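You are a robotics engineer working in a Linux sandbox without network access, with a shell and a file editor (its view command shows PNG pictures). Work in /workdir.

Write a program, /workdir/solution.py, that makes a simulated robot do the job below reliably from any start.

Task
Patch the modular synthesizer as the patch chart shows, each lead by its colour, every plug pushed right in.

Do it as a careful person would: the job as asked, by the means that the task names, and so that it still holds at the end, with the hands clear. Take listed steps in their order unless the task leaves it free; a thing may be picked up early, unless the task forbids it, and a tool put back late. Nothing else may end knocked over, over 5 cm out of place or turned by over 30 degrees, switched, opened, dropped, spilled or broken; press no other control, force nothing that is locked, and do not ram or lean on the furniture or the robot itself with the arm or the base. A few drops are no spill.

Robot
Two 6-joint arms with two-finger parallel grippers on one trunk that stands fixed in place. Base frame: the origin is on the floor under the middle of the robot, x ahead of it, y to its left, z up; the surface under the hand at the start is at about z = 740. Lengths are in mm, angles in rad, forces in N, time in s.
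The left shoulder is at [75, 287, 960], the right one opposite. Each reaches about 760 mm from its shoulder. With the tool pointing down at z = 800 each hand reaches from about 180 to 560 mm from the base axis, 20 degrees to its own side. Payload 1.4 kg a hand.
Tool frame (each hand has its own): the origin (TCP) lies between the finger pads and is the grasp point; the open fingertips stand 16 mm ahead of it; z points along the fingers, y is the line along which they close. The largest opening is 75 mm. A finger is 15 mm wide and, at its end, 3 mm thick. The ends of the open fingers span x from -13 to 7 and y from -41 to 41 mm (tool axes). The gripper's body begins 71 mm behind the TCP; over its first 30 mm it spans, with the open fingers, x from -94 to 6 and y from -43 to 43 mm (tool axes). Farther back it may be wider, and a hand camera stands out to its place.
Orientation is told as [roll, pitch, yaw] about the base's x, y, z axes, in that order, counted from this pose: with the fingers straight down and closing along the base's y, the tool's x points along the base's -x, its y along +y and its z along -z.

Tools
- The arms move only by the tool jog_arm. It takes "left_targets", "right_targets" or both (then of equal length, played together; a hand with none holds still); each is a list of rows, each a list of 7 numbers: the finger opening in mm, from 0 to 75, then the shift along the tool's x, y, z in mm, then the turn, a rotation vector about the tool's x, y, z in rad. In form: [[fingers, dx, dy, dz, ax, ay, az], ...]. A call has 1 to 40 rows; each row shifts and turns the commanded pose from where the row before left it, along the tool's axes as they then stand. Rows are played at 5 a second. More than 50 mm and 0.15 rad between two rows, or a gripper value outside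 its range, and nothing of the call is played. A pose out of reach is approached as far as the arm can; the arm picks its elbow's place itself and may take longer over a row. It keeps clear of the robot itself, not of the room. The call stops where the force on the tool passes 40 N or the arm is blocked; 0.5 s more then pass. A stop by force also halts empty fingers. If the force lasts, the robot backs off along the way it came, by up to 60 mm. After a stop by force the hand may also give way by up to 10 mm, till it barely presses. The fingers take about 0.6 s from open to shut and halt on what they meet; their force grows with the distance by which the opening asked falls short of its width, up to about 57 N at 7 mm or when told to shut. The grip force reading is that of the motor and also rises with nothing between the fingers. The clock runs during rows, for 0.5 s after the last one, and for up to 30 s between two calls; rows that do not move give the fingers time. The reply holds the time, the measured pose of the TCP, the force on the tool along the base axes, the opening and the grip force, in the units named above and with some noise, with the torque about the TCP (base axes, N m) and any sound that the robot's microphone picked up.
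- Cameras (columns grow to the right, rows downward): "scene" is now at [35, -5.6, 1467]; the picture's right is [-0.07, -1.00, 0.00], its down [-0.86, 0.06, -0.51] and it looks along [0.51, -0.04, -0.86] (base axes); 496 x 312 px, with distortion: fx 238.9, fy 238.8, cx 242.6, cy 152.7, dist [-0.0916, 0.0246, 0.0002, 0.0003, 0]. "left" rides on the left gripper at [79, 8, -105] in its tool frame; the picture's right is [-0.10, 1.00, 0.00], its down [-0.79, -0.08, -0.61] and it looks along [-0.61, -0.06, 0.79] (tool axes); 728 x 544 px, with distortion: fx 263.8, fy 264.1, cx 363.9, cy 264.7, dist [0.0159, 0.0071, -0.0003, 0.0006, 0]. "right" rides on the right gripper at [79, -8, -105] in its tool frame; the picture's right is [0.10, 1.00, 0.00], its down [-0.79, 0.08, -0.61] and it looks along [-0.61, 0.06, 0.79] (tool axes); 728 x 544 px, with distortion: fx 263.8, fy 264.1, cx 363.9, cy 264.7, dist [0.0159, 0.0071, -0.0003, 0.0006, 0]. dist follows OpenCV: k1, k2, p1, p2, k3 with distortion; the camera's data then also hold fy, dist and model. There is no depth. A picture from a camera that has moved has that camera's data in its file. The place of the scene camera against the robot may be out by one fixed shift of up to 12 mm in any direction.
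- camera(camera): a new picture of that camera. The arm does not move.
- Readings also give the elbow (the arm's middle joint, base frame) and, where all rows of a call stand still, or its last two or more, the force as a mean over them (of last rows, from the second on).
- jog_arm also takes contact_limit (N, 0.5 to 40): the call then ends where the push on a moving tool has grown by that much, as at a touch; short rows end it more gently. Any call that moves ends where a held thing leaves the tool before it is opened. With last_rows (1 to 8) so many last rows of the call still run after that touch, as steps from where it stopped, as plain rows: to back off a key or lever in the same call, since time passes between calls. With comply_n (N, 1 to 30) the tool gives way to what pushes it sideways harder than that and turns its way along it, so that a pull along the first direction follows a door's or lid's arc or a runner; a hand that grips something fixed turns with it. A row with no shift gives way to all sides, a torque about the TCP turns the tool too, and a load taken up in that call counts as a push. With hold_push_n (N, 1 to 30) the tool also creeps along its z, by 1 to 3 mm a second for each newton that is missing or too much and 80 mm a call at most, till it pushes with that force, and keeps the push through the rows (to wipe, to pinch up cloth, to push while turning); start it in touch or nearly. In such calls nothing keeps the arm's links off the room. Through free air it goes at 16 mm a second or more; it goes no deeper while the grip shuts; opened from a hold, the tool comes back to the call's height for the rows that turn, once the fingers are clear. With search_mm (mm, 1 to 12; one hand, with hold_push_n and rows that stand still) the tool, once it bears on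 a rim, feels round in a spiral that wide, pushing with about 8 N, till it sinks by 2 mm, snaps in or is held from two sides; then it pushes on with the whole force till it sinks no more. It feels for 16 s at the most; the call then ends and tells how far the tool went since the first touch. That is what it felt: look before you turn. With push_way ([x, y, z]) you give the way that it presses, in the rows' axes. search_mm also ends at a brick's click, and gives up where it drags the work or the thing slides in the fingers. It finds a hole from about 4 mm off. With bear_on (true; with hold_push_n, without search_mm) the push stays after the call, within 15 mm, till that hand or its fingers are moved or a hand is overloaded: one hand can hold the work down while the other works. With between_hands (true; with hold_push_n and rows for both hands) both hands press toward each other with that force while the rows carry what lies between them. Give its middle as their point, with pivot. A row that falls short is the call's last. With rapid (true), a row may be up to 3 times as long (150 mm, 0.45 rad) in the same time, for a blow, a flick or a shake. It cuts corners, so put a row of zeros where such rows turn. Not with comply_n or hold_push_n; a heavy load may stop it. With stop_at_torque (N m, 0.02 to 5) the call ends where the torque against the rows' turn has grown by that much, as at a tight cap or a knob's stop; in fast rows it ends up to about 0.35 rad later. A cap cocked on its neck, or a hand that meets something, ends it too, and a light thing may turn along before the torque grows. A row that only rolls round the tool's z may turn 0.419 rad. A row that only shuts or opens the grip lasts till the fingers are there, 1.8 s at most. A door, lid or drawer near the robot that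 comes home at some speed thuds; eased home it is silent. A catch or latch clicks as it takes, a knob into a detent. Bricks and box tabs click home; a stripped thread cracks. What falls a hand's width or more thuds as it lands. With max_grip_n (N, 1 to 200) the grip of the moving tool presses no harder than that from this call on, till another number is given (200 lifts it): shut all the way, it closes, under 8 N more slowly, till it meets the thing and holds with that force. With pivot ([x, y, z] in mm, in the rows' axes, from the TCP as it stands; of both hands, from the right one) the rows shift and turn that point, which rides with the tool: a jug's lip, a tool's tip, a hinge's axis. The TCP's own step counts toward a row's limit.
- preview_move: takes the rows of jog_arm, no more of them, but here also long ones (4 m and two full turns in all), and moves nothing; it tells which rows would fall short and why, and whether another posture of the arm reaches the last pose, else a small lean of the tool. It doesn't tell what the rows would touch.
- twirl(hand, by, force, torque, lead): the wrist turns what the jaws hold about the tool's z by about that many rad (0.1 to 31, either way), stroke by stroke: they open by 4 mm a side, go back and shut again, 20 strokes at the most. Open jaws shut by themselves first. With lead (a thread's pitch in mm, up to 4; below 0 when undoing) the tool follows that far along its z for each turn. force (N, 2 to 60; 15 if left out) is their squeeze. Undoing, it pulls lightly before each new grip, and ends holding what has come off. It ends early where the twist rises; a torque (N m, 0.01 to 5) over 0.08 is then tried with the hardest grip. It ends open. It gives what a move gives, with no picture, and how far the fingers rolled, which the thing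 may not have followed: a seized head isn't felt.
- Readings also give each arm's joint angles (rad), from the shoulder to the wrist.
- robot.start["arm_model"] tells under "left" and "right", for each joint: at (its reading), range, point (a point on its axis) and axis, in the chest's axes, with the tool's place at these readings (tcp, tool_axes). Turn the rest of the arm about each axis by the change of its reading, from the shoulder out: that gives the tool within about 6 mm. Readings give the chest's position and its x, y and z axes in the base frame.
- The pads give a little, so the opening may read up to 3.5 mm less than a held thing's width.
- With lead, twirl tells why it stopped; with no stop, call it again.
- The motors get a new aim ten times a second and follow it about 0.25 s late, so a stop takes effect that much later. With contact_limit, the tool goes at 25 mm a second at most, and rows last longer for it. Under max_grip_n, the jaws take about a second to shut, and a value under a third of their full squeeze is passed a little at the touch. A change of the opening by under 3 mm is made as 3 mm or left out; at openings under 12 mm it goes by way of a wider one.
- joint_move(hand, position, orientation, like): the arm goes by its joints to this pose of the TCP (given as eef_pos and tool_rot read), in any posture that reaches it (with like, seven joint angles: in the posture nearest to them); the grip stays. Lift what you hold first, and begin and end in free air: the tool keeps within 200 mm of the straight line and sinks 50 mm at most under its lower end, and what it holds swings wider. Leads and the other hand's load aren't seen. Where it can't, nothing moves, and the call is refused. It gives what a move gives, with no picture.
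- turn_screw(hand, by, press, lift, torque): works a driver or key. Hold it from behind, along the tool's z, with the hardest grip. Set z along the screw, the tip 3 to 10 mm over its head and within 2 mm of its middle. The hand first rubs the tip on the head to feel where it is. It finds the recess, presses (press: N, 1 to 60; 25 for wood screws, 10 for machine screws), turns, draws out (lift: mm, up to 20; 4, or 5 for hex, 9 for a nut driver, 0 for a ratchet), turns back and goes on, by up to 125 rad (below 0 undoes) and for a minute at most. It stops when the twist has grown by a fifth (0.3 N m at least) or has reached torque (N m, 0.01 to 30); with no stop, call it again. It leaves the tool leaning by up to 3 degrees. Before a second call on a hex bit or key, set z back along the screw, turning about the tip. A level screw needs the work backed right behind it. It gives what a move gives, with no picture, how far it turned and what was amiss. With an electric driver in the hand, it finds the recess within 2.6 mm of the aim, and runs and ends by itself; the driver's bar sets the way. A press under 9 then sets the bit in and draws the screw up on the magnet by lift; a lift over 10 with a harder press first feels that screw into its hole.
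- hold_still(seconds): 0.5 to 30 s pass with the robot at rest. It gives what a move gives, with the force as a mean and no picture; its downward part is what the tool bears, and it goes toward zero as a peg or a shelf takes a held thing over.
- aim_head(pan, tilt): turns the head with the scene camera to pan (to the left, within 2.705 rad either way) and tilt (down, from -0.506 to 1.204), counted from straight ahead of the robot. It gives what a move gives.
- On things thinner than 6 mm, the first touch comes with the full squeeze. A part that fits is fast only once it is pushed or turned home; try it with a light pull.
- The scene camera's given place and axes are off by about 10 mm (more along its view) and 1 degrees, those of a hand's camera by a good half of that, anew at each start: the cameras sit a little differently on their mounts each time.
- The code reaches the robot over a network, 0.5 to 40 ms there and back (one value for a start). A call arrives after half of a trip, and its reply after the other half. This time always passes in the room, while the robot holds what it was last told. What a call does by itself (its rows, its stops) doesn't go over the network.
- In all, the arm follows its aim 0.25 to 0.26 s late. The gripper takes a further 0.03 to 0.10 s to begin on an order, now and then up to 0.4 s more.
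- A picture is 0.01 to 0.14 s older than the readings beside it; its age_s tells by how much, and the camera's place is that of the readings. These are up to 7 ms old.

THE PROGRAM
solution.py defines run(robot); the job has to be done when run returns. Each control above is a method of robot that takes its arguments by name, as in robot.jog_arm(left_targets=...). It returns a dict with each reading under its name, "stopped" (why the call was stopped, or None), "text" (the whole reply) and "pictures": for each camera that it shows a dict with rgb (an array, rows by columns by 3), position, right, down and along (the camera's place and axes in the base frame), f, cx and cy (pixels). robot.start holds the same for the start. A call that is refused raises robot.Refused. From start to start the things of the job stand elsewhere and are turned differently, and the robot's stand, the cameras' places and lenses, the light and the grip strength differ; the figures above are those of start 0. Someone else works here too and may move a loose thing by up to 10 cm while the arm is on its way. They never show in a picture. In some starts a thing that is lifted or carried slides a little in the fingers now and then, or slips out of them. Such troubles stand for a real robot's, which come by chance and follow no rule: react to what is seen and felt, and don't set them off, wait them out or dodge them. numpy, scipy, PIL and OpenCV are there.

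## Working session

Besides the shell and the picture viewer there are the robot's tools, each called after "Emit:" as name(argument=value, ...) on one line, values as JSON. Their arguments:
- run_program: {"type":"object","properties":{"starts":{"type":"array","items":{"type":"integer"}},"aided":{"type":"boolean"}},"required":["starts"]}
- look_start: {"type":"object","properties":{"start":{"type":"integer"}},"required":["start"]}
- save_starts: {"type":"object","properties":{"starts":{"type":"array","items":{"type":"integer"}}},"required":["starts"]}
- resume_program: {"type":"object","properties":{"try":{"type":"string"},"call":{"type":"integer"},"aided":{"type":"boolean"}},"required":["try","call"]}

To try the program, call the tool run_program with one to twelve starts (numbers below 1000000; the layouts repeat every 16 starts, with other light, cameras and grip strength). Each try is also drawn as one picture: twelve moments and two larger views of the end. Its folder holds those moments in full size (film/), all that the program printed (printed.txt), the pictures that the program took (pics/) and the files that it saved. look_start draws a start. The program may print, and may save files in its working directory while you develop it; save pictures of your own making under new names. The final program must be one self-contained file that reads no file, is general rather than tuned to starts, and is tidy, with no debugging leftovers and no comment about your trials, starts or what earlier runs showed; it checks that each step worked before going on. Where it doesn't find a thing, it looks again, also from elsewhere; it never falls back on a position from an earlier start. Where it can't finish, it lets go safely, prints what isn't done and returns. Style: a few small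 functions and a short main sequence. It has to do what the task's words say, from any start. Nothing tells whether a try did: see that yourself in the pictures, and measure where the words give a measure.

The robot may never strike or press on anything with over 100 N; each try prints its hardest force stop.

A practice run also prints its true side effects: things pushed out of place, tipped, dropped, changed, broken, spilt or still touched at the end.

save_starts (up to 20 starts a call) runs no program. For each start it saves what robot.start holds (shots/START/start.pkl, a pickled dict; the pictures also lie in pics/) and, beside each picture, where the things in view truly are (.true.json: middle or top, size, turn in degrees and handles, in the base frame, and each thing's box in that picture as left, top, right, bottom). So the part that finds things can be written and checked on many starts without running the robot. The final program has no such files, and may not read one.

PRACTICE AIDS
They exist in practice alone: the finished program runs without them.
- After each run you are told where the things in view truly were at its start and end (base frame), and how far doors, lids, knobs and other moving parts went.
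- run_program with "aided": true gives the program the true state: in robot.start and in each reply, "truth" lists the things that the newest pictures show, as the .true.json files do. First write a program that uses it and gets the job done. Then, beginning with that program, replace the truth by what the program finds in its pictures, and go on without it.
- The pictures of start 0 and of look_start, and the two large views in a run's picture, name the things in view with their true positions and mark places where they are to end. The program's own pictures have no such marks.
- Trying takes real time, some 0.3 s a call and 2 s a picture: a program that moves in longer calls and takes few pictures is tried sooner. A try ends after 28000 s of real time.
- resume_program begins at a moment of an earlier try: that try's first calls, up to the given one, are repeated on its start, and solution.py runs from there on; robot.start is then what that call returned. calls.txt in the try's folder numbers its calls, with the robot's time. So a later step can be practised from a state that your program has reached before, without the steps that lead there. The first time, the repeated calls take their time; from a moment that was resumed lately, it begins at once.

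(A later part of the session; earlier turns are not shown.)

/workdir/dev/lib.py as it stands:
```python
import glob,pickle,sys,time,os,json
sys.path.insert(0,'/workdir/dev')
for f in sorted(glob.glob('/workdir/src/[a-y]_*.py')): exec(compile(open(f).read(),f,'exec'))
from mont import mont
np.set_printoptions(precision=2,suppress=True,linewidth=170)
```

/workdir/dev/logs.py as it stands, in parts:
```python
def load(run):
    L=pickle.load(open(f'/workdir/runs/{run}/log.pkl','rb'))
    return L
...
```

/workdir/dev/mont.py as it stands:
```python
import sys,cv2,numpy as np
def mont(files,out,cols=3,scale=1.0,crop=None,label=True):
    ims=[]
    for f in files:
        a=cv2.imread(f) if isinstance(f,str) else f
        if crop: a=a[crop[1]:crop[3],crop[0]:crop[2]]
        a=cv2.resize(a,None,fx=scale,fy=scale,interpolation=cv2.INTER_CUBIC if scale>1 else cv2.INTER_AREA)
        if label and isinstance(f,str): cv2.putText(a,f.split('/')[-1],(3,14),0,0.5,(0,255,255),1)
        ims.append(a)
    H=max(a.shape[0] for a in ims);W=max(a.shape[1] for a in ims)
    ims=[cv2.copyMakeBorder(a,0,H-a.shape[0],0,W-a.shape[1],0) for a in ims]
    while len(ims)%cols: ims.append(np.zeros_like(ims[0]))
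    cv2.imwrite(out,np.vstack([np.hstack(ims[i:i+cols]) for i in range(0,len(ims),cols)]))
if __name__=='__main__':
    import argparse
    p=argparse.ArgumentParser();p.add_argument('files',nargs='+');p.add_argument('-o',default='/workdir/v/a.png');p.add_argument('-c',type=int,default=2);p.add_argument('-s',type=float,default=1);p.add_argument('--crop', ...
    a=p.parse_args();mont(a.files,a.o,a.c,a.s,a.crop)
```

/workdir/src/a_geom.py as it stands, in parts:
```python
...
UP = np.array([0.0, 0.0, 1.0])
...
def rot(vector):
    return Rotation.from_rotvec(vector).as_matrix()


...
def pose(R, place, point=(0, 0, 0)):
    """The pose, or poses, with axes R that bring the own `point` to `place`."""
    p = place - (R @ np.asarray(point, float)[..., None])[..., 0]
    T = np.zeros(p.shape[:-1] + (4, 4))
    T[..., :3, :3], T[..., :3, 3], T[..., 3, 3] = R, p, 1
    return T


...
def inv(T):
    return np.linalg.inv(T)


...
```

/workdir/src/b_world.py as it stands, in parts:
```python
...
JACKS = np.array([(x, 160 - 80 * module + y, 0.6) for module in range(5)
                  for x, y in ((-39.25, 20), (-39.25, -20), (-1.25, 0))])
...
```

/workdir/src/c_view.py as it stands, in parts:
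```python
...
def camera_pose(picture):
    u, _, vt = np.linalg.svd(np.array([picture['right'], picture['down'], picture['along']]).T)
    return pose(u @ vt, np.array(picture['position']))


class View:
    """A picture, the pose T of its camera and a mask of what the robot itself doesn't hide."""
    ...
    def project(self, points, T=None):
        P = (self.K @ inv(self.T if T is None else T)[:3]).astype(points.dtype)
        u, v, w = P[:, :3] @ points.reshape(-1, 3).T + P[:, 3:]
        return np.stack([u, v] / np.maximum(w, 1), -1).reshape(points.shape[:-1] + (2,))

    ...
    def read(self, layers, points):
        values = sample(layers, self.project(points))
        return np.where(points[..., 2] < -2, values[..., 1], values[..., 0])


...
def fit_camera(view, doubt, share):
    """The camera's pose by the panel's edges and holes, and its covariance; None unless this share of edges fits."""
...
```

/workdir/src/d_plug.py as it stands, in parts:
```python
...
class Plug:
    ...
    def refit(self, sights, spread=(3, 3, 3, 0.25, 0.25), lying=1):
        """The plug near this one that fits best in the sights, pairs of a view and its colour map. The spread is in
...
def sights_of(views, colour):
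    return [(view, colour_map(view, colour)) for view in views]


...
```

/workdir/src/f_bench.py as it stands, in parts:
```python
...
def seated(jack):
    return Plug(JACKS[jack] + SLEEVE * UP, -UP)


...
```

Emit:
run_program(starts=[225,228,232,234,238,254,224,227,235,230,233,236])

```text
start 225: the program ran to its end; ended at 1370 s after 461 calls; force stops 0; side effects: none; picture: runs/060_start225/film.png
truly, at the start (base frame, mm): red patch lead middle [388.0, -167.0, 743.0]; red plug middle [406.0, -262.0, 745.0], turned 178.0 degrees; red plug middle [364.0, -261.0, 745.0], turned 178.0 degrees; yellow patch lead middle [347.0, -24.0, 743.0]; yellow plug middle [348.0, 73.0, 745.0], turned -14.0 degrees; yellow plug middle [389.0, 63.0, 745.0], turned -14.0 degrees; blue patch lead middle [624.0, -79.0, 743.0]; blue plug middle [678.0, -160.0, 745.0], turned -158.0 degrees; blue plug middle [639.0, -175.0, 745.0], turned -158.0 degrees; green patch lead middle [443.0, 138.0, 765.0]; green plug middle [487.0, 208.0, 745.0], turned -32.0 degrees; green plug middle [522.0, 185.0, 745.0], turned -32.0 degrees; pink patch lead middle [288.0, -70.0, 743.0]; pink plug middle [312.0, -164.0, 745.0], turned -177.0 degrees; pink plug middle [270.0, -165.0, 745.0], turned -178.0 degrees; modular synthesizer middle [521.0, -94.0, 770.0], turned -90.0 degrees
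truly, at the end (base frame, mm): red patch lead middle [478.0, 30.0, 814.0]; red plug middle [483.0, 87.0, 802.0], turned 92.0 degrees; red plug middle [520.0, -14.0, 801.0], turned 130.0 degrees; yellow patch lead middle [500.0, -4.0, 837.0]; yellow plug middle [482.0, 47.0, 801.0], turned -152.0 degrees; yellow plug middle [519.0, -94.0, 801.0], turned 106.0 degrees; blue patch lead middle [516.0, -107.0, 830.0]; blue plug middle [482.0, -33.0, 801.0], turned 53.0 degrees; blue plug middle [519.0, -174.0, 801.0], turned 7.0 degrees; green patch lead middle [505.0, -169.0, 847.0]; green plug middle [481.0, -193.0, 801.0], turned -167.0 degrees; green plug middle [480.0, -233.0, 801.0], turned -18.0 degrees; pink patch lead middle [508.0, -197.0, 838.0]; pink plug middle [481.0, -114.0, 801.0], turned 45.0 degrees; pink plug middle [518.0, -254.0, 801.0], turned 100.0 degrees; speed knob middle [308.0, 465.0, 748.0], turned -40.0 degrees
The red lead is plugged in.
The yellow lead is plugged in.
The blue lead is plugged in.
The pink lead is plugged in.
The green lead is plugged in.

start 228: the program ran to its end; ended at 1368 s after 458 calls; force stops 0; side effects: none; picture: runs/060_start228/film.png
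truly, at the start (base frame, mm): red patch lead middle [412.0, 19.0, 743.0]; red plug middle [405.0, -77.0, 745.0], turned 163.0 degrees; red plug middle [365.0, -65.0, 745.0], turned 164.0 degrees; yellow patch lead middle [339.0, 203.0, 743.0]; yellow plug middle [352.0, 299.0, 745.0], turned -20.0 degrees; yellow plug middle [391.0, 284.0, 745.0], turned -20.0 degrees; blue patch lead middle [698.0, -86.0, 743.0]; blue plug middle [683.0, -184.0, 745.0], turned 155.0 degrees; blue plug middle [645.0, -166.0, 745.0], turned 155.0 degrees; green patch lead middle [376.0, 103.0, 743.0]; green plug middle [381.0, 200.0, 745.0], turned -15.0 degrees; green plug middle [421.0, 189.0, 745.0], turned -15.0 degrees; pink patch lead middle [505.0, -181.0, 743.0]; pink plug middle [469.0, -271.0, 745.0], turned 146.0 degrees; pink plug middle [434.0, -248.0, 745.0], turned 146.0 degrees; roller cap middle [310.0, 346.0, 746.0], turned -90.0 degrees
truly, at the end (base frame, mm): red patch lead middle [534.0, 120.0, 831.0]; red plug middle [499.0, 182.0, 801.0], turned 84.0 degrees; red plug middle [538.0, 82.0, 801.0], turned 20.0 degrees; yellow patch lead middle [506.0, 63.0, 828.0]; yellow plug middle [499.0, 142.0, 801.0], turned 71.0 degrees; yellow plug middle [538.0, 2.0, 801.0], turned 103.0 degrees; blue patch lead middle [552.0, -1.0, 875.0]; blue plug middle [539.0, -78.0, 801.0], turned 77.0 degrees; blue plug middle [500.0, 62.0, 801.0], turned 59.0 degrees; green patch lead middle [524.0, -133.0, 888.0]; green plug middle [502.0, -138.0, 801.0], turned 47.0 degrees; green plug middle [502.0, -98.0, 801.0], turned 58.0 degrees; pink patch lead middle [538.0, -89.0, 826.0]; pink plug middle [501.0, -18.0, 801.0], turned 57.0 degrees; pink plug middle [540.0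, -158.0, 801.0], turned 47.0 degrees; speed knob middle [308.0, 515.0, 748.0], turned -40.0 degrees
The red lead is plugged in.
The yellow lead is plugged in.
The blue lead is plugged in.
The pink lead is plugged in.
The green lead is plugged in.

start 232: the program ran to its end; ended at 1537 s after 522 calls; force stops 0; side effects: none; picture: runs/060_start232/film.png
truly, at the start (base frame, mm): red patch lead middle [402.0, -123.0, 743.0]; red plug middle [424.0, -218.0, 745.0], turned -179.0 degrees; red plug middle [382.0, -218.0, 745.0], turned -179.0 degrees; yellow patch lead middle [276.0, 141.0, 743.0]; yellow plug middle [274.0, 238.0, 745.0], turned -11.0 degrees; yellow plug middle [315.0, 230.0, 745.0], turned -11.0 degrees; blue patch lead middle [665.0, 36.0, 743.0]; blue plug middle [686.0, -59.0, 745.0], turned -180.0 degrees; green patch lead middle [294.0, 52.0, 744.0]; green plug middle [270.0, 145.0, 746.0], turned 1.0 degrees; green plug middle [313.0, 149.0, 745.0], turned 1.0 degrees; pink patch lead middle [349.0, -47.0, 743.0]; pink plug middle [351.0, -144.0, 745.0], turned 169.0 degrees; pink plug middle [310.0, -136.0, 745.0], turned 169.0 degrees; roller cap middle [310.0, 346.0, 746.0], turned -90.0 degrees; modular synthesizer middle [539.0, -33.0, 770.0], turned -94.0 degrees
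truly, at the end (base frame, mm): red patch lead middle [556.0, 96.0, 827.0]; red plug middle [511.0, 152.0, 801.0], turned 98.0 degrees; red plug middle [532.0, 47.0, 801.0], turned -2.0 degrees; yellow patch lead middle [523.0, 46.0, 830.0]; yellow plug middle [504.0, 113.0, 801.0], turned -178.0 degrees; yellow plug middle [518.0, -32.0, 801.0], turned 100.0 degrees; blue patch lead middle [481.0, -35.0, 828.0]; blue plug middle [491.0, 34.0, 801.0], turned 56.0 degrees; blue plug middle [504.0, -110.0, 801.0], turned 75.0 degrees; green patch lead middle [478.0, -120.0, 827.0]; green plug middle [457.0, -163.0, 801.0], turned -81.0 degrees; green plug middle [464.0, -124.0, 801.0], turned -28.0 degrees; pink patch lead middle [521.0, -114.0, 873.0]; pink plug middle [491.0, -189.0, 801.0], turned 99.0 degrees; pink plug middle [477.0, -45.0, 801.0], turned 112.0 degrees; speed knob middle [308.0, 515.0, 748.0], turned -40.0 degrees
The red lead is plugged in.
The yellow lead is plugged in.
The blue lead is plugged in.
The pink lead is plugged in.
The green lead is plugged in.

start 234: the program ran to its end; ended at 1557 s after 509 calls; force stops 0; side effects: none; picture: runs/060_start234/film.png
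truly, at the start (base frame, mm): red patch lead middle [459.0, -186.0, 743.0]; red plug middle [494.0, -276.0, 745.0], turned -171.0 degrees; red plug middle [453.0, -284.0, 745.0], turned -170.0 degrees; yellow patch lead middle [323.0, 171.0, 743.0]; yellow plug middle [296.0, 264.0, 745.0], turned 4.0 degrees; yellow plug middle [338.0, 267.0, 745.0], turned 4.0 degrees; blue patch lead middle [656.0, -50.0, 743.0]; blue plug middle [691.0, -141.0, 745.0], turned -171.0 degrees; blue plug middle [649.0, -147.0, 745.0], turned -171.0 degrees; green patch lead middle [355.0, 73.0, 743.0]; green plug middle [372.0, 168.0, 745.0], turned -20.0 degrees; green plug middle [407.0, 154.0, 745.0], turned -23.0 degrees; pink patch lead middle [380.0, -155.0, 743.0]; pink plug middle [347.0, -247.0, 745.0], turned 148.0 degrees; pink plug middle [311.0, -224.0, 745.0], turned 148.0 degrees; modular synthesizer middle [533.0, 32.0, 770.0], turned -95.0 degrees
truly, at the end (base frame, mm): red patch lead middle [570.0, 188.0, 828.0]; red plug middle [530.0, 117.0, 801.0], turned 107.0 degrees; red plug middle [509.0, 222.0, 801.0], turned 124.0 degrees; yellow patch lead middle [547.0, 113.0, 872.0]; yellow plug middle [517.0, 38.0, 801.0], turned 77.0 degrees; yellow plug middle [503.0, 182.0, 801.0], turned 73.0 degrees; blue patch lead middle [497.0, 14.0, 829.0]; blue plug middle [489.0, 103.0, 801.0], turned 44.0 degrees; blue plug middle [504.0, -41.0, 801.0], turned 81.0 degrees; green patch lead middle [436.0, -71.0, 809.0]; green plug middle [463.0, -54.0, 801.0], turned 46.0 degrees; green plug middle [456.0, -94.0, 801.0], turned 93.0 degrees; pink patch lead middle [501.0, -59.0, 830.0]; pink plug middle [476.0, 24.0, 801.0], turned 58.0 degrees; pink plug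 middle [490.0, -120.0, 801.0], turned -31.0 degrees; speed knob middle [308.0, 515.0, 748.0], turned -40.0 degrees
The red lead is plugged in.
The yellow lead is plugged in.
The blue lead is plugged in.
The pink lead is plugged in.
The green lead is plugged in.

start 238: the program ran to its end; ended at 1946 s after 646 calls; force stops 0; side effects: none; picture: runs/060_start238/film.png
truly, at the start (base frame, mm): red patch lead middle [565.0, 161.0, 743.0]; red plug middle [609.0, 74.0, 745.0], turned -165.0 degrees; red plug middle [568.0, 64.0, 745.0], turned -167.0 degrees; yellow patch lead middle [351.0, 203.0, 747.0]; yellow plug middle [255.0, 221.0, 745.0], turned 64.0 degrees; yellow plug middle [273.0, 259.0, 746.0], turned 64.0 degrees; blue patch lead middle [586.0, 431.0, 743.0]; blue plug middle [671.0, 385.0, 745.0], turned -131.0 degrees; blue plug middle [644.0, 353.0, 745.0], turned -131.0 degrees; green patch lead middle [326.0, 420.0, 743.0]; green plug middle [232.0, 441.0, 745.0], turned 62.0 degrees; green plug middle [249.0, 479.0, 745.0], turned 66.0 degrees; pink patch lead middle [342.0, 223.0, 743.0]; pink plug middle [407.0, 151.0, 745.0], turned -150.0 degrees; pink plug middle [371.0, 130.0, 745.0], turned -150.0 degrees; modular synthesizer middle [487.0, 326.0, 770.0], turned -40.0 degrees
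truly, at the end (base frame, mm): red patch lead middle [383.0, 374.0, 870.0]; red plug middle [317.0, 395.0, 801.0], turned -109.0 degrees; yellow patch lead middle [422.0, 350.0, 831.0]; yellow plug middle [349.0, 370.0, 801.0], turned -97.0 degrees; yellow plug middle [483.0, 315.0, 801.0], turned -171.0 degrees; blue patch lead middle [485.0, 292.0, 873.0]; blue plug middle [412.0, 322.0, 801.0], turned -154.0 degrees; blue plug middle [547.0, 267.0, 801.0], turned -165.0 degrees; green patch lead middle [600.0, 233.0, 848.0]; green plug middle [571.0, 200.0, 801.0], turned -6.0 degrees; green plug middle [539.0, 224.0, 801.0], turned 177.0 degrees; pink patch lead middle [558.0, 242.0, 829.0]; pink plug middle [476.0, 273.0, 801.0], turned 95.0 degrees; pink plug middle [610.0, 218.0, 801.0], turned 25.0 degrees; full reel middle [191.0, 572.0, 746.0], turned -45.0 degrees; modular synthesizer middle [484.0, 317.0, 770.0], turned -37.0 degrees
The red lead is plugged in.
The yellow lead is plugged in.
The blue lead is plugged in.
The pink lead is plugged in.
The green lead is plugged in.

start 254: the program ran to its end; ended at 1981 s after 678 calls; force stops 0; side effects: none; picture: runs/060_start254/film.png
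truly, at the start (base frame, mm): red patch lead middle [565.0, 161.0, 743.0]; red plug middle [609.0, 74.0, 745.0], turned -165.0 degrees; red plug middle [568.0, 64.0, 745.0], turned -167.0 degrees; yellow patch lead middle [351.0, 203.0, 747.0]; yellow plug middle [255.0, 221.0, 745.0], turned 64.0 degrees; yellow plug middle [273.0, 259.0, 746.0], turned 64.0 degrees; blue patch lead middle [586.0, 431.0, 743.0]; blue plug middle [671.0, 385.0, 745.0], turned -131.0 degrees; blue plug middle [644.0, 353.0, 745.0], turned -131.0 degrees; green patch lead middle [326.0, 420.0, 743.0]; green plug middle [232.0, 441.0, 745.0], turned 62.0 degrees; green plug middle [249.0, 479.0, 745.0], turned 66.0 degrees; pink patch lead middle [342.0, 223.0, 743.0]; pink plug middle [407.0, 151.0, 745.0], turned -150.0 degrees; pink plug middle [371.0, 130.0, 745.0], turned -150.0 degrees; modular synthesizer middle [487.0, 326.0, 770.0], turned -40.0 degrees
truly, at the end (base frame, mm): red patch lead middle [386.0, 386.0, 861.0]; red plug middle [424.0, 364.0, 801.0], turned -168.0 degrees; red plug middle [322.0, 395.0, 801.0], turned -175.0 degrees; yellow patch lead middle [422.0, 345.0, 829.0]; yellow plug middle [353.0, 371.0, 801.0], turned -114.0 degrees; yellow plug middle [487.0, 315.0, 801.0], turned -173.0 degrees; blue patch lead middle [476.0, 294.0, 831.0]; blue plug middle [416.0, 322.0, 801.0], turned -128.0 degrees; blue plug middle [550.0, 266.0, 801.0], turned -168.0 degrees; green patch lead middle [587.0, 249.0, 845.0]; green plug middle [574.0, 199.0, 801.0], turned -178.0 degrees; green plug middle [543.0, 223.0, 801.0], turned -114.0 degrees; pink patch lead middle [564.0, 254.0, 825.0]; pink plug middle [480.0, 273.0, 802.0], turned 111.0 degrees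; pink plug middle [613.0, 217.0, 801.0], turned 22.0 degrees; full reel middle [191.0, 572.0, 746.0], turned -45.0 degrees
The red lead is plugged in.
The yellow lead is plugged in.
The blue lead is plugged in.
The pink lead is plugged in.
The green lead is plugged in.

start 224: the program ran to its end; ended at 1398 s after 475 calls; force stops 1, the hardest at 40 N; side effects: none; picture: runs/060_start224/film.png
truly, at the start (base frame, mm): red patch lead middle [386.0, -170.0, 743.0]; red plug middle [430.0, -256.0, 745.0], turned -166.0 degrees; red plug middle [389.0, -267.0, 745.0], turned -166.0 degrees; yellow patch lead middle [354.0, 64.0, 745.0]; yellow plug middle [288.0, 134.0, 746.0], turned 31.0 degrees; yellow plug middle [325.0, 157.0, 745.0], turned 30.0 degrees; blue patch lead middle [688.0, 13.0, 743.0]; blue plug middle [700.0, -84.0, 745.0], turned 175.0 degrees; blue plug middle [658.0, -80.0, 745.0], turned 175.0 degrees; green patch lead middle [353.0, 40.0, 744.0]; green plug middle [379.0, 137.0, 746.0], turned -26.0 degrees; green plug middle [409.0, 115.0, 746.0], turned -23.0 degrees; pink patch lead middle [312.0, 35.0, 745.0]; pink plug middle [326.0, -61.0, 746.0], turned 179.0 degrees; pink plug middle [293.0, -59.0, 745.0], turned -178.0 degrees; roller cap middle [310.0, 346.0, 746.0], turned -90.0 degrees
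truly, at the end (base frame, mm): red patch lead middle [536.0, 74.0, 829.0]; red plug middle [526.0, 40.0, 801.0], turned 0.0 degrees; yellow patch lead middle [492.0, 28.0, 825.0]; yellow plug middle [495.0, 104.0, 801.0], turned 79.0 degrees; yellow plug middle [519.0, -39.0, 801.0], turned 94.0 degrees; blue patch lead middle [483.0, -47.0, 828.0]; blue plug middle [487.0, 24.0, 801.0], turned 48.0 degrees; blue plug middle [511.0, -119.0, 801.0], turned 74.0 degrees; green patch lead middle [486.0, -172.0, 889.0]; green plug middle [467.0, -175.0, 801.0], turned 39.0 degrees; green plug middle [471.0, -135.0, 801.0], turned 43.0 degrees; pink patch lead middle [503.0, -129.0, 887.0]; pink plug middle [503.0, -198.0, 801.0], turned 5.0 degrees; pink plug middle [479.0, -55.0, 801.0], turned 98.0 degrees; speed knob middle [308.0, 515.0, 748.0], turned -40.0 degrees; roller cap middle [310.0, 450.0, 746.0], turned -90.0 degrees
The red lead is plugged in.
The yellow lead is plugged in.
The blue lead is plugged in.
The pink lead is plugged in.
The green lead is plugged in.

start 227: the program ran to its end; ended at 1514 s after 527 calls; force stops 1, the hardest at 40 N; side effects: none; picture: runs/060_start227/film.png
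truly, at the start (base frame, mm): red patch lead middle [471.0, -162.0, 743.0]; red plug middle [468.0, -257.0, 746.0], turned 167.0 degrees; red plug middle [434.0, -250.0, 745.0], turned 171.0 degrees; yellow patch lead middle [260.0, 160.0, 742.0]; yellow plug middle [288.0, 253.0, 745.0], turned -29.0 degrees; yellow plug middle [325.0, 232.0, 745.0], turned -29.0 degrees; blue patch lead middle [513.0, -146.0, 743.0]; blue plug middle [560.0, -230.0, 745.0], turned -163.0 degrees; blue plug middle [523.0, -242.0, 745.0], turned -164.0 degrees; green patch lead middle [419.0, 107.0, 743.0]; green plug middle [373.0, 192.0, 745.0], turned 16.0 degrees; green plug middle [413.0, 204.0, 745.0], turned 16.0 degrees; pink patch lead middle [331.0, -151.0, 743.0]; pink plug middle [329.0, -248.0, 745.0], turned 167.0 degrees; pink plug middle [288.0, -238.0, 745.0], turned 167.0 degrees; roller cap middle [310.0, 346.0, 746.0], turned -90.0 degrees
truly, at the end (base frame, mm): red patch lead middle [545.0, 183.0, 855.0]; red plug middle [481.0, 213.0, 801.0], turned -24.0 degrees; red plug middle [523.0, 115.0, 801.0], turned 87.0 degrees; yellow patch lead middle [521.0, 107.0, 885.0]; yellow plug middle [526.0, 35.0, 801.0], turned 54.0 degrees; yellow plug middle [482.0, 173.0, 801.0], turned 98.0 degrees; blue patch lead middle [530.0, 14.0, 843.0]; blue plug middle [485.0, 93.0, 801.0], turned 27.0 degrees; blue plug middle [529.0, -45.0, 801.0], turned 73.0 degrees; green patch lead middle [509.0, -54.0, 828.0]; green plug middle [492.0, -67.0, 801.0], turned 171.0 degrees; green plug middle [493.0, -106.0, 801.0], turned 102.0 degrees; pink patch lead middle [551.0, -46.0, 867.0]; pink plug middle [532.0, -125.0, 801.0], turned 108.0 degrees; pink plug middle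 [489.0, 14.0, 801.0], turned 113.0 degrees; speed knob middle [308.0, 515.0, 748.0], turned -40.0 degrees
The red lead is plugged in.
The yellow lead is plugged in.
The blue lead is plugged in.
The pink lead is plugged in.
The green lead is plugged in.

start 235: the program ran to its end; ended at 1601 s after 508 calls; force stops 0; side effects: none; picture: runs/060_start235/film.png
truly, at the start (base frame, mm): red patch lead middle [376.0, -249.0, 744.0]; red plug middle [454.0, -313.0, 745.0], turned -138.0 degrees; red plug middle [418.0, -331.0, 745.0], turned -140.0 degrees; yellow patch lead middle [312.0, 139.0, 743.0]; yellow plug middle [325.0, 235.0, 745.0], turned -20.0 degrees; yellow plug middle [364.0, 221.0, 745.0], turned -20.0 degrees; blue patch lead middle [636.0, -151.0, 743.0]; blue plug middle [676.0, -240.0, 745.0], turned -168.0 degrees; blue plug middle [635.0, -249.0, 745.0], turned -168.0 degrees; green patch lead middle [412.0, -14.0, 743.0]; green plug middle [364.0, 70.0, 745.0], turned 17.0 degrees; green plug middle [404.0, 83.0, 745.0], turned 17.0 degrees; pink patch lead middle [343.0, -195.0, 744.0]; pink plug middle [321.0, -289.0, 745.0], turned 158.0 degrees; pink plug middle [290.0, -275.0, 745.0], turned 159.0 degrees; modular synthesizer middle [521.0, -43.0, 770.0], turned -94.0 degrees
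truly, at the end (base frame, mm): red patch lead middle [544.0, 75.0, 827.0]; red plug middle [493.0, 139.0, 801.0], turned 78.0 degrees; red plug middle [524.0, 36.0, 801.0], turned 2.0 degrees; yellow patch lead middle [526.0, 27.0, 884.0]; yellow plug middle [519.0, -43.0, 801.0], turned 108.0 degrees; yellow plug middle [490.0, 99.0, 801.0], turned 74.0 degrees; blue patch lead middle [498.0, -68.0, 837.0]; blue plug middle [485.0, 19.0, 801.0], turned 8.0 degrees; blue plug middle [514.0, -123.0, 801.0], turned 118.0 degrees; green patch lead middle [493.0, -126.0, 842.0]; green plug middle [475.0, -141.0, 801.0], turned -162.0 degrees; green plug middle [472.0, -180.0, 801.0], turned 108.0 degrees; pink patch lead middle [531.0, -128.0, 873.0]; pink plug middle [508.0, -203.0, 801.0], turned 75.0 degrees; pink plug middle [480.0, -61.0, 801.0], turned 123.0 degrees; speed knob middle [308.0, 465.0, 748.0], turned -40.0 degrees
The red lead is plugged in.
The yellow lead is plugged in.
The blue lead is plugged in.
The pink lead is plugged in.
The green lead is plugged in.

start 230: the program ran to its end; ended at 1643 s after 539 calls; force stops 1, the hardest at 40 N; side effects: none; picture: runs/060_start230/film.png
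truly, at the start (base frame, mm): red patch lead middle [500.0, -140.0, 743.0]; red plug middle [518.0, -236.0, 745.0], turned 177.0 degrees; red plug middle [476.0, -233.0, 745.0], turned 179.0 degrees; yellow patch lead middle [283.0, 240.0, 743.0]; yellow plug middle [295.0, 336.0, 745.0], turned -20.0 degrees; yellow plug middle [335.0, 322.0, 745.0], turned -20.0 degrees; blue patch lead middle [655.0, 76.0, 743.0]; blue plug middle [688.0, -16.0, 745.0], turned -172.0 degrees; blue plug middle [647.0, -21.0, 745.0], turned -172.0 degrees; green patch lead middle [437.0, 99.0, 743.0]; green plug middle [381.0, 179.0, 745.0], turned 22.0 degrees; green plug middle [420.0, 195.0, 745.0], turned 22.0 degrees; pink patch lead middle [390.0, -81.0, 743.0]; pink plug middle [365.0, -175.0, 745.0], turned 153.0 degrees; pink plug middle [327.0, -156.0, 745.0], turned 153.0 degrees; roller cap middle [310.0, 396.0, 746.0], turned -90.0 degrees
truly, at the end (base frame, mm): red patch lead middle [542.0, 219.0, 854.0]; red plug middle [478.0, 272.0, 801.0], turned -116.0 degrees; red plug middle [506.0, 169.0, 801.0], turned 70.0 degrees; yellow patch lead middle [504.0, 161.0, 884.0]; yellow plug middle [498.0, 89.0, 801.0], turned 69.0 degrees; yellow plug middle [474.0, 232.0, 801.0], turned 71.0 degrees; blue patch lead middle [461.0, 80.0, 827.0]; blue plug middle [466.0, 153.0, 801.0], turned 64.0 degrees; blue plug middle [490.0, 10.0, 801.0], turned 83.0 degrees; green patch lead middle [468.0, -36.0, 848.0]; green plug middle [451.0, -7.0, 801.0], turned 153.0 degrees; green plug middle [447.0, -46.0, 801.0], turned -164.0 degrees; pink patch lead middle [487.0, -9.0, 834.0]; pink plug middle [458.0, 73.0, 801.0], turned 45.0 degrees; pink plug middle [482.0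, -70.0, 801.0], turned -37.0 degrees; roller cap middle [310.0, 448.0, 746.0], turned -90.0 degrees
The red lead is plugged in.
The yellow lead is plugged in.
The blue lead is plugged in.
The pink lead is plugged in.
The green lead is plugged in.

start 233: the program ran to its end; ended at 1576 s after 532 calls; force stops 0; side effects: none; picture: runs/060_start233/film.png
truly, at the start (base frame, mm): red patch lead middle [389.0, -62.0, 744.0]; red plug middle [431.0, -150.0, 745.0], turned -164.0 degrees; red plug middle [399.0, -156.0, 746.0], turned -163.0 degrees; yellow patch lead middle [350.0, 179.0, 743.0]; yellow plug middle [288.0, 254.0, 745.0], turned 27.0 degrees; yellow plug middle [325.0, 273.0, 745.0], turned 27.0 degrees; blue patch lead middle [694.0, 89.0, 743.0]; blue plug middle [692.0, -8.0, 745.0], turned 166.0 degrees; green patch lead middle [424.0, 190.0, 743.0]; green plug middle [400.0, 285.0, 745.0], turned 2.0 degrees; green plug middle [441.0, 286.0, 745.0], turned 2.0 degrees; pink patch lead middle [388.0, -143.0, 743.0]; pink plug middle [407.0, -239.0, 745.0], turned 179.0 degrees; pink plug middle [365.0, -238.0, 745.0], turned -180.0 degrees; roller cap middle [310.0, 500.0, 746.0], turned -90.0 degrees; roller cap middle [310.0, 448.0, 746.0], turned -90.0 degrees
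truly, at the end (base frame, mm): red patch lead middle [551.0, 186.0, 885.0]; red plug middle [540.0, 135.0, 801.0], turned -9.0 degrees; red plug middle [512.0, 239.0, 801.0], turned 116.0 degrees; yellow patch lead middle [543.0, 129.0, 882.0]; yellow plug middle [532.0, 56.0, 801.0], turned 66.0 degrees; yellow plug middle [508.0, 199.0, 801.0], turned 77.0 degrees; blue patch lead middle [521.0, 34.0, 848.0]; blue plug middle [500.0, 119.0, 801.0], turned 28.0 degrees; blue plug middle [525.0, -24.0, 802.0], turned 44.0 degrees; green patch lead middle [473.0, -76.0, 817.0]; green plug middle [485.0, -40.0, 801.0], turned 56.0 degrees; green plug middle [481.0, -80.0, 801.0], turned 81.0 degrees; pink patch lead middle [486.0, -34.0, 823.0]; pink plug middle [493.0, 39.0, 801.0], turned 72.0 degrees; pink plug middle [517.0, -104.0, 801.0], turned 116.0 degrees; roller cap middle [310.0, 500.0, 746.0], turned -90.0 degrees
The red lead is plugged in.
The yellow lead is plugged in.
The blue lead is plugged in.
The pink lead is plugged in.
The green lead is plugged in.

start 236: the program ran to its end; ended at 1326 s after 453 calls; force stops 0; side effects: none; picture: runs/060_start236/film.png
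truly, at the start (base frame, mm): red patch lead middle [360.0, -16.0, 746.0]; red plug middle [425.0, -89.0, 746.0], turned -151.0 degrees; red plug middle [387.0, -109.0, 746.0], turned -153.0 degrees; yellow patch lead middle [274.0, 54.0, 743.0]; yellow plug middle [286.0, 150.0, 745.0], turned -19.0 degrees; yellow plug middle [326.0, 136.0, 745.0], turned -19.0 degrees; blue patch lead middle [667.0, -22.0, 743.0]; blue plug middle [689.0, -116.0, 745.0], turned -179.0 degrees; green patch lead middle [421.0, 51.0, 743.0]; green plug middle [383.0, 141.0, 745.0], turned 10.0 degrees; green plug middle [425.0, 149.0, 745.0], turned 10.0 degrees; pink patch lead middle [360.0, -66.0, 743.0]; pink plug middle [334.0, -159.0, 745.0], turned 151.0 degrees; pink plug middle [296.0, -140.0, 745.0], turned 152.0 degrees; roller cap middle [310.0, 346.0, 746.0], turned -90.0 degrees; reel nut middle [375.0, 360.0, 748.0], turned -90.0 degrees
truly, at the end (base frame, mm): red patch lead middle [546.0, 164.0, 874.0]; red plug middle [528.0, 94.0, 801.0], turned 125.0 degrees; red plug middle [495.0, 196.0, 801.0], turned 111.0 degrees; yellow patch lead middle [528.0, 86.0, 883.0]; yellow plug middle [524.0, 15.0, 801.0], turned 57.0 degrees; yellow plug middle [493.0, 156.0, 801.0], turned 74.0 degrees; blue patch lead middle [485.0, 2.0, 826.0]; blue plug middle [489.0, 76.0, 801.0], turned 52.0 degrees; blue plug middle [519.0, -65.0, 801.0], turned 86.0 degrees; green patch lead middle [454.0, -108.0, 817.0]; green plug middle [480.0, -83.0, 801.0], turned 46.0 degrees; green plug middle [478.0, -123.0, 801.0], turned 85.0 degrees; pink patch lead middle [506.0, -80.0, 881.0]; pink plug middle [515.0, -145.0, 801.0], turned 166.0 degrees; pink plug middle [485.0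, -3.0, 801.0], turned -54.0 degrees; roller cap middle [310.0, 450.0, 746.0], turned -90.0 degrees
The red lead is plugged in.
The yellow lead is plugged in.
The blue lead is plugged in.
The pink lead is plugged in.
The green lead is plugged in.
```

```bash
cd /workdir; cat > dev/m62.py <<'EOF'
# usage: m62.py run jack x y (jack 1) x y (jack 12): the red plug in each of the last pictures
exec(open('/workdir/dev/lib.py').read())
def note(*a): pass
tiles=[]
for run,j,*xy in [('059_start214',5,475,231,453,-48),('060_start224',0,495,104,467,-175),('060_start238',5,349,370,571,200)]:
    a,b=np.array(xy,float).reshape(2,2); d=a-b; P=pose(rot((np.arctan2(d[1],d[0])-np.pi/2)*UP),np.r_[a,790.6],JACKS[1])
    files=sorted(glob.glob(f'/workdir/runs/{run}/pics/*t.png'),key=lambda p:int(p.split('/')[-1].split('_')[0]))[-40:]; R=[]
    for f in files:
        p=json.load(open(f[:-3]+'json')); p['rgb']=cv2.imread(f)[...,::-1].copy()
        v=View(p,inv(P)@camera_pose(p)); fit=fit_camera(v,np.diag([0.07**2]*3+[20**2]*3),0.5)
        if not fit: continue
        v.T=fit[0]; q=seated(j).refit(sights_of([v],'red'),(0.1,1.5,4,0.002,0.03),0)
        if q.scores[0]>0.5: R.append((q.scores[0],f.split('/')[-1],(q.middle-seated(j).middle).round(1),v))
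    R.sort(key=lambda r:-r[0]); print(run,j,[(round(r[0],2),r[1],r[2][2]) for r in R[:6]])
    for r in R[:3]:
        c=r[3].project(seated(j).middle); im=cv2.getRectSubPix(r[3].image,(70,70),tuple(map(float,c)))
        tiles.append(cv2.resize(cv2.convertScaleAbs(im[::-1,::-1,::-1],alpha=1.4),None,fx=4,fy=4,interpolation=cv2.INTER_CUBIC))
    tiles+= [np.zeros((280,280,3),np.uint8)]*(-len(tiles)%3)
cv2.imwrite('/workdir/v/a.png',np.vstack([np.hstack(tiles[i:i+3]) for i in range(0,len(tiles),3)]))
EOF
python3 dev/m62.py; grep -B2 -i "STOP.*force" runs/0{46,48,51}_*/notes.txt | cut -c1-210 | head -40; grep -l truly -r runs/060_start224 | head
```

```text
059_start214 5 [(np.float64(0.94), '642_left.png', np.float64(0.4)), (np.float64(0.81), '571_left.png', np.float64(0.5)), (np.float64(0.75), '474_left.png', np.float64(0.4)), (np.float64(0.66), '640_left.png', np.float64(0.9)), (np.float64(0.55), '486_left.png', np.float64(0.4)), (np.float64(0.5), '532_right.png', np.float64(1.7))]
060_start224 0 [(np.float64(0.99), '424_right.png', np.float64(0.8)), (np.float64(0.87), '354_left.png', np.float64(1.3)), (np.float64(0.87), '447_left.png', np.float64(1.2)), (np.float64(0.84), '349_left.png', np.float64(-0.1)), (np.float64(0.82), '518_left.png', np.float64(1.3)), (np.float64(0.8), '520_left.png', np.float64(1.0))]
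060_start238 5 [(np.float64(0.79), '599_left.png', np.float64(8.9)), (np.float64(0.76), '706_left.png', np.float64(0.6)), (np.float64(0.76), '597_left.png', np.float64(8.4)), (np.float64(0.75), '697_left.png', np.float64(8.7)), (np.float64(0.75), '571_left.png', np.float64(9.1)), (np.float64(0.71), '551_left.png', np.float64(0.4))]
runs/046_start36/notes.txt-[350 1067s] held P([ 4.1 -1.2 7.8] [86 0 50] [84]) strain 0.0
runs/046_start36/notes.txt-[358 1080s]   trail [-9.7 -0.1 -2.6] [-6.1  0.5 -2.2] [-3.   0.3 -1.9] [ 0.7 -0.9 -4.4]
runs/046_start36/notes.txt:[363 1088s]   STOP ['r'] ['stopped in row 17 (right hand): the force on the tool passed its limit at 40 N (the readings are from after the stop); the command'] [-75  29 217 -39 159   
--
runs/046_start38/notes.txt-[112 363s] held P([-3.7 -0.8 5.4] [86 -2 50] [78]) strain 0.0
runs/046_start38/notes.txt-[120 378s]   trail [-9.4 -0.1 -1.8] [-5.9  0.6 -1.2] [-2.7  0.4 -1.4] [ 0.3  0.7 -1.2] [ 3.4 -0.3 -2. ] [ 3.7 -0.6 -2.6]
runs/046_start38/notes.txt:[125 385s]   STOP ['l'] ['stopped in row 17 (left hand): the force on the tool passed its limit at 40 N (the readings are from after the stop); the commande'] [  -6   45  261 -104  16
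--
runs/046_start40/notes.txt-[184 528s] shoved 16 [-30.8  -2.5   4.7]
runs/046_start40/notes.txt-[185 531s] shoved 16 [-39.2  -1.2   3.1]
runs/046_start40/notes.txt:[190 536s]   STOP ['r'] ['stopped in row 3 (right hand): the force on the tool passed its limit at 40 N (the readings are from after the stop); the commande'] [ 91 -25 191 119 158   1
--
runs/048_start78/notes.txt-[423 1292s] held P([2.5 0.5 8.5] [87 -1 50] [74]) strain 0.8
runs/048_start78/notes.txt-[430 1306s]   trail [-8.6  0.5 -1.8] [-4.3  1.  -1.3] [ 0.1  0.2 -2.1] [ 1.3 -0.7 -3.8]
runs/048_start78/notes.txt:[435 1313s]   STOP ['l'] ['stopped in row 17 (left hand): the force on the tool passed its limit at 40 N (the readings are from after the stop); the commande'] [-14  59 227 -78 132  -
--
runs/048_start94/notes.txt-[353 1086s] push [ -3.8   0.4 -15.2] 0.0
runs/048_start94/notes.txt-[354 1092s] push [ -4.2   1.  -15.1] 5.2
runs/048_start94/notes.txt:[359 1096s]   STOP ['l'] ['stopped in row 4 (left hand): the force on the tool passed its limit at 40 N (the readings are from after the stop); the commanded'] [ -29   44  258  -14   
--
runs/048_start94/notes.txt-[805 2310s]   STOP ['r'] ['stopped in row 20 (right hand): the arm was blocked; the commanded pose is now the measured one'] [ 90 -24 189 119 157   1] [ 85 138  54  22 157   4]
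runs/048_start94/notes.txt-[805 2310s] push [ 1.   0.1 -9.5] 0.0
runs/048_start94/notes.txt:[810 2317s]   STOP ['r'] ['stopped in row 17 (right hand): the force on the tool passed its limit at 40 N (the readings are from after the stop); the command'] [ 90 -24 189 119 157   
--
runs/051_start56/notes.txt-[293 890s] standing? 11 [-0.   0.  -0.8] [0.7]
runs/051_start56/notes.txt-[297 905s] shoved 4 [15.2  6.4  5.5]
runs/051_start56/notes.txt:[302 910s]   STOP ['r'] ['stopped in row 3 (right hand): the force on the tool passed its limit at 40 N (the readings are from after the stop); the commande'] [ 90 -25 189 122 157   0
```

View /workdir/v/a.png

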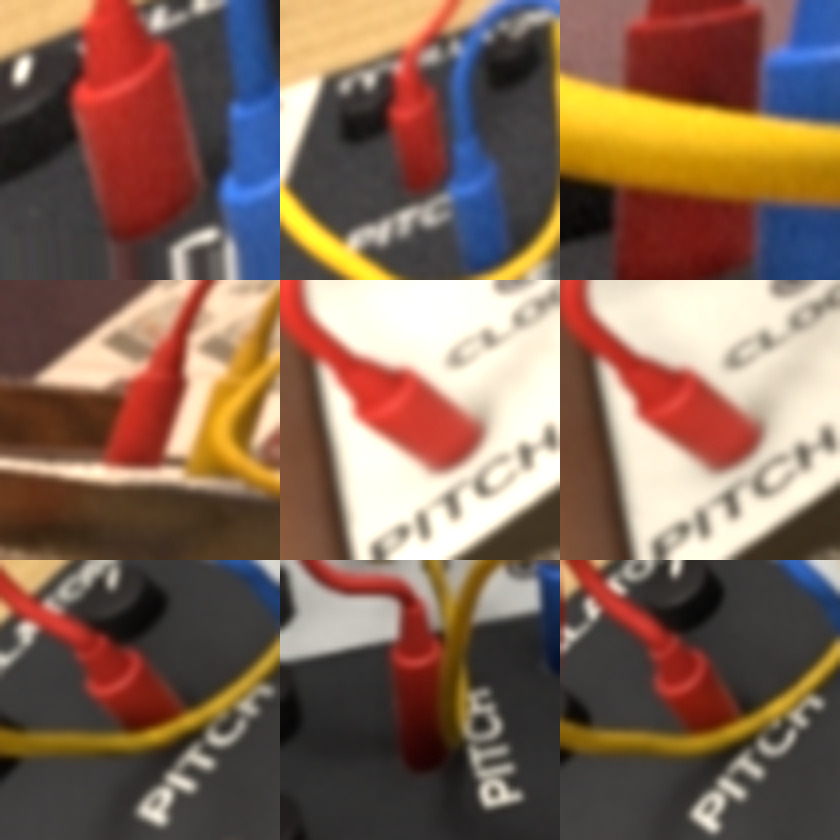

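```bash
cd /workdir; cmp solution.py dev/sol_059.py && echo same; grep -n -i -E "note|dev_|truth|debug|trial|start[0-9 ]|layout|open\(|pickle|print\(" solution.py | cut -c1-150; python3 - <<'EOF'
import json,glob,numpy as np
S={}
for k in range(16):
    for f in glob.glob(f'shots/{k}/pics/*.true.json'):
        for t in json.load(open(f))['things']:
            if t['name'].startswith('modular'): S[k]=(t['centre'][:2],t['yaw']+90)
J={1:(-39.25,140),8:(-1.25,0),4:(-39.25,60),11:(-1.25,-80),7:(-39.25,-20),14:(-1.25,-160),10:(-39.25,-100),12:(-39.25,-140)}
# yellow (jack 1) and green (jack 12) plugs at the end
E={208:(494,105,463,-174),210:(473,102,470,-179),211:(483,172,497,-107),213:(486,120,489,-160),214:(475,231,453,-48),215:(501,162,507,-118),217:(505,197,470,-81),219:(491,99,472,-181),220:(493,156,481,-124),221:(490,112,481,-168),222:(348,372,570,201),223:(491,166,512,-113),
225:(482,47,480,-233),228:(499,142,502,-138),232:(504,113,457,-163),234:(503,182,456,-94),238:(349,370,571,200),254:(353,371,574,199),224:(495,104,467,-175),227:(482,173,493,-106),235:(490,99,472,-180),230:(474,232,447,-46),233:(508,199,481,-80),236:(493,156,478,-123)}
for s,e in E.items():
    a,b=np.array(e,float).reshape(2,2); d=a-b; y=np.arctan2(d[1],d[0])-np.pi/2; R=np.array([[np.cos(y),-np.sin(y)],[np.sin(y),np.cos(y)]]); c=a-R@J[1]
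    print(s,'span',round(np.hypot(*d)),*(('moved',round(np.linalg.norm(c-S[s%16][0])),'turned',round(np.degrees(y)-S[s%16][1])) if s%16 in S else ('?',c.round())),end=' | ')
EOF
```

```text
same
845:        """Note which of the plugs in these jacks stand proud, and forget those whose jack shows empty."""
1321:    arm.settle(shifted(goal, start + 6 * UP), tip, (1, 1, 3))
1322:    arm.nudge(shifted(goal, start - UP), 2.5)
1323:    arm.press(shifted(goal, [start - UP] * 3), tip, np.outer([2, 4, 4], -UP))
1380:        if find_hole(arm, goal, tip, side * across + start * ahead, side * across + end * ahead):
1512:        print('Giving up:', why)
1517:        print(f'The {colour} lead is', 'plugged in.' if bench.done(colour) else 'NOT plugged in as the chart shows.')
208 span 281 moved 19 turned -5 | 210 span 281 ? [511. -38.] | 211 span 279 moved 5 turned 1 | 213 span 280 moved 2 turned 1 | 214 span 280 ? [503.  88.] | 215 span 280 ? [543.  23.] | 217 span 280 ? [526.  53.] | 219 span 281 ? [521. -43.] | 220 span 280 moved 19 turned -5 | 221 span 280 moved 1 turned 0 | 222 span 280 moved 9 turned 2 | 223 span 280 moved 0 turned 0 | 225 span 280 ? [520. -93.] | 228 span 280 moved 1 turned 1 | 232 span 280 ? [519. -32.] | 234 span 280 ? [518.  37.] | 238 span 280 moved 10 turned 3 | 254 span 280 moved 10 turned 2 | 224 span 280 moved 16 turned -5 | 227 span 279 moved 2 turned 0 | 235 span 280 ? [520. -43.] | 230 span 279 ? [500.  89.] | 233 span 280 ? [534.  56.] | 236 span 279 moved 20 turned -6 | 
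```

View /workdir/runs/059_start208/film.png

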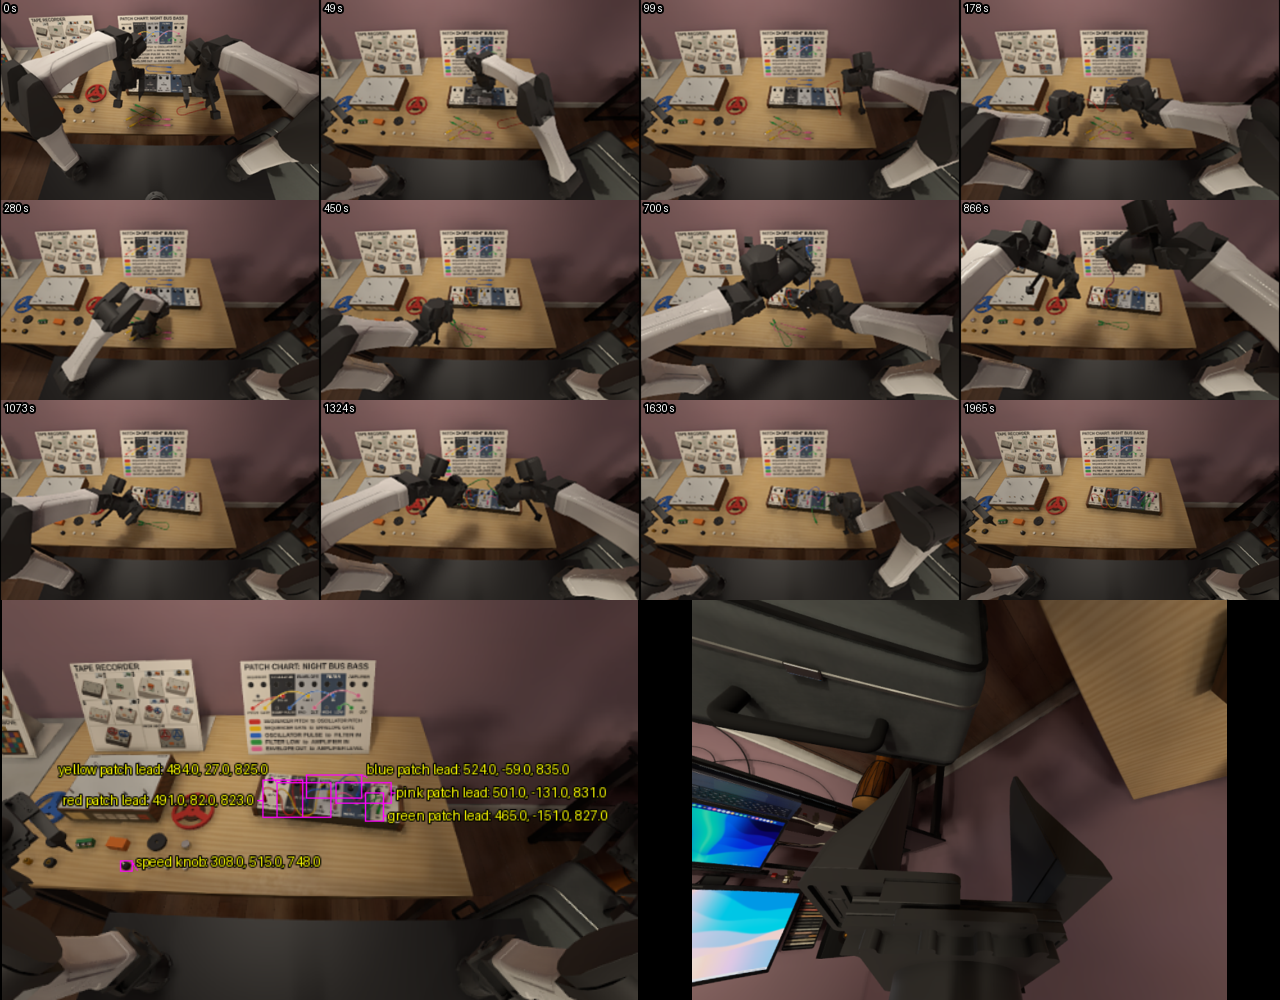

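```bash
cd /workdir; python3 - <<'EOF'
import pickle
for r in ('051_start54','046_start34','046_start39'):
    L=pickle.load(open(f'/workdir/runs/{r}/log.pkl','rb'))
    print(r,next((t['centre'],t['yaw']) for e in L for t in e['truth'] or [] if t['name'].startswith('modular')))
print([(s,s%16) for s in (48000,7713,90210,333331,51236,600005,12343,777768,424250,8205,150014,999999)])
EOF
```

```text
051_start54 ([529.0, 87.0, 770.0], -87.0)
046_start34 ([511.0, -39.0, 770.0], -91.0)
046_start39 ([539.0, 25.0, 770.0], -90.0)
[(48000, 0), (7713, 1), (90210, 2), (333331, 3), (51236, 4), (600005, 5), (12343, 7), (777768, 8), (424250, 10), (8205, 13), (150014, 14), (999999, 15)]
```

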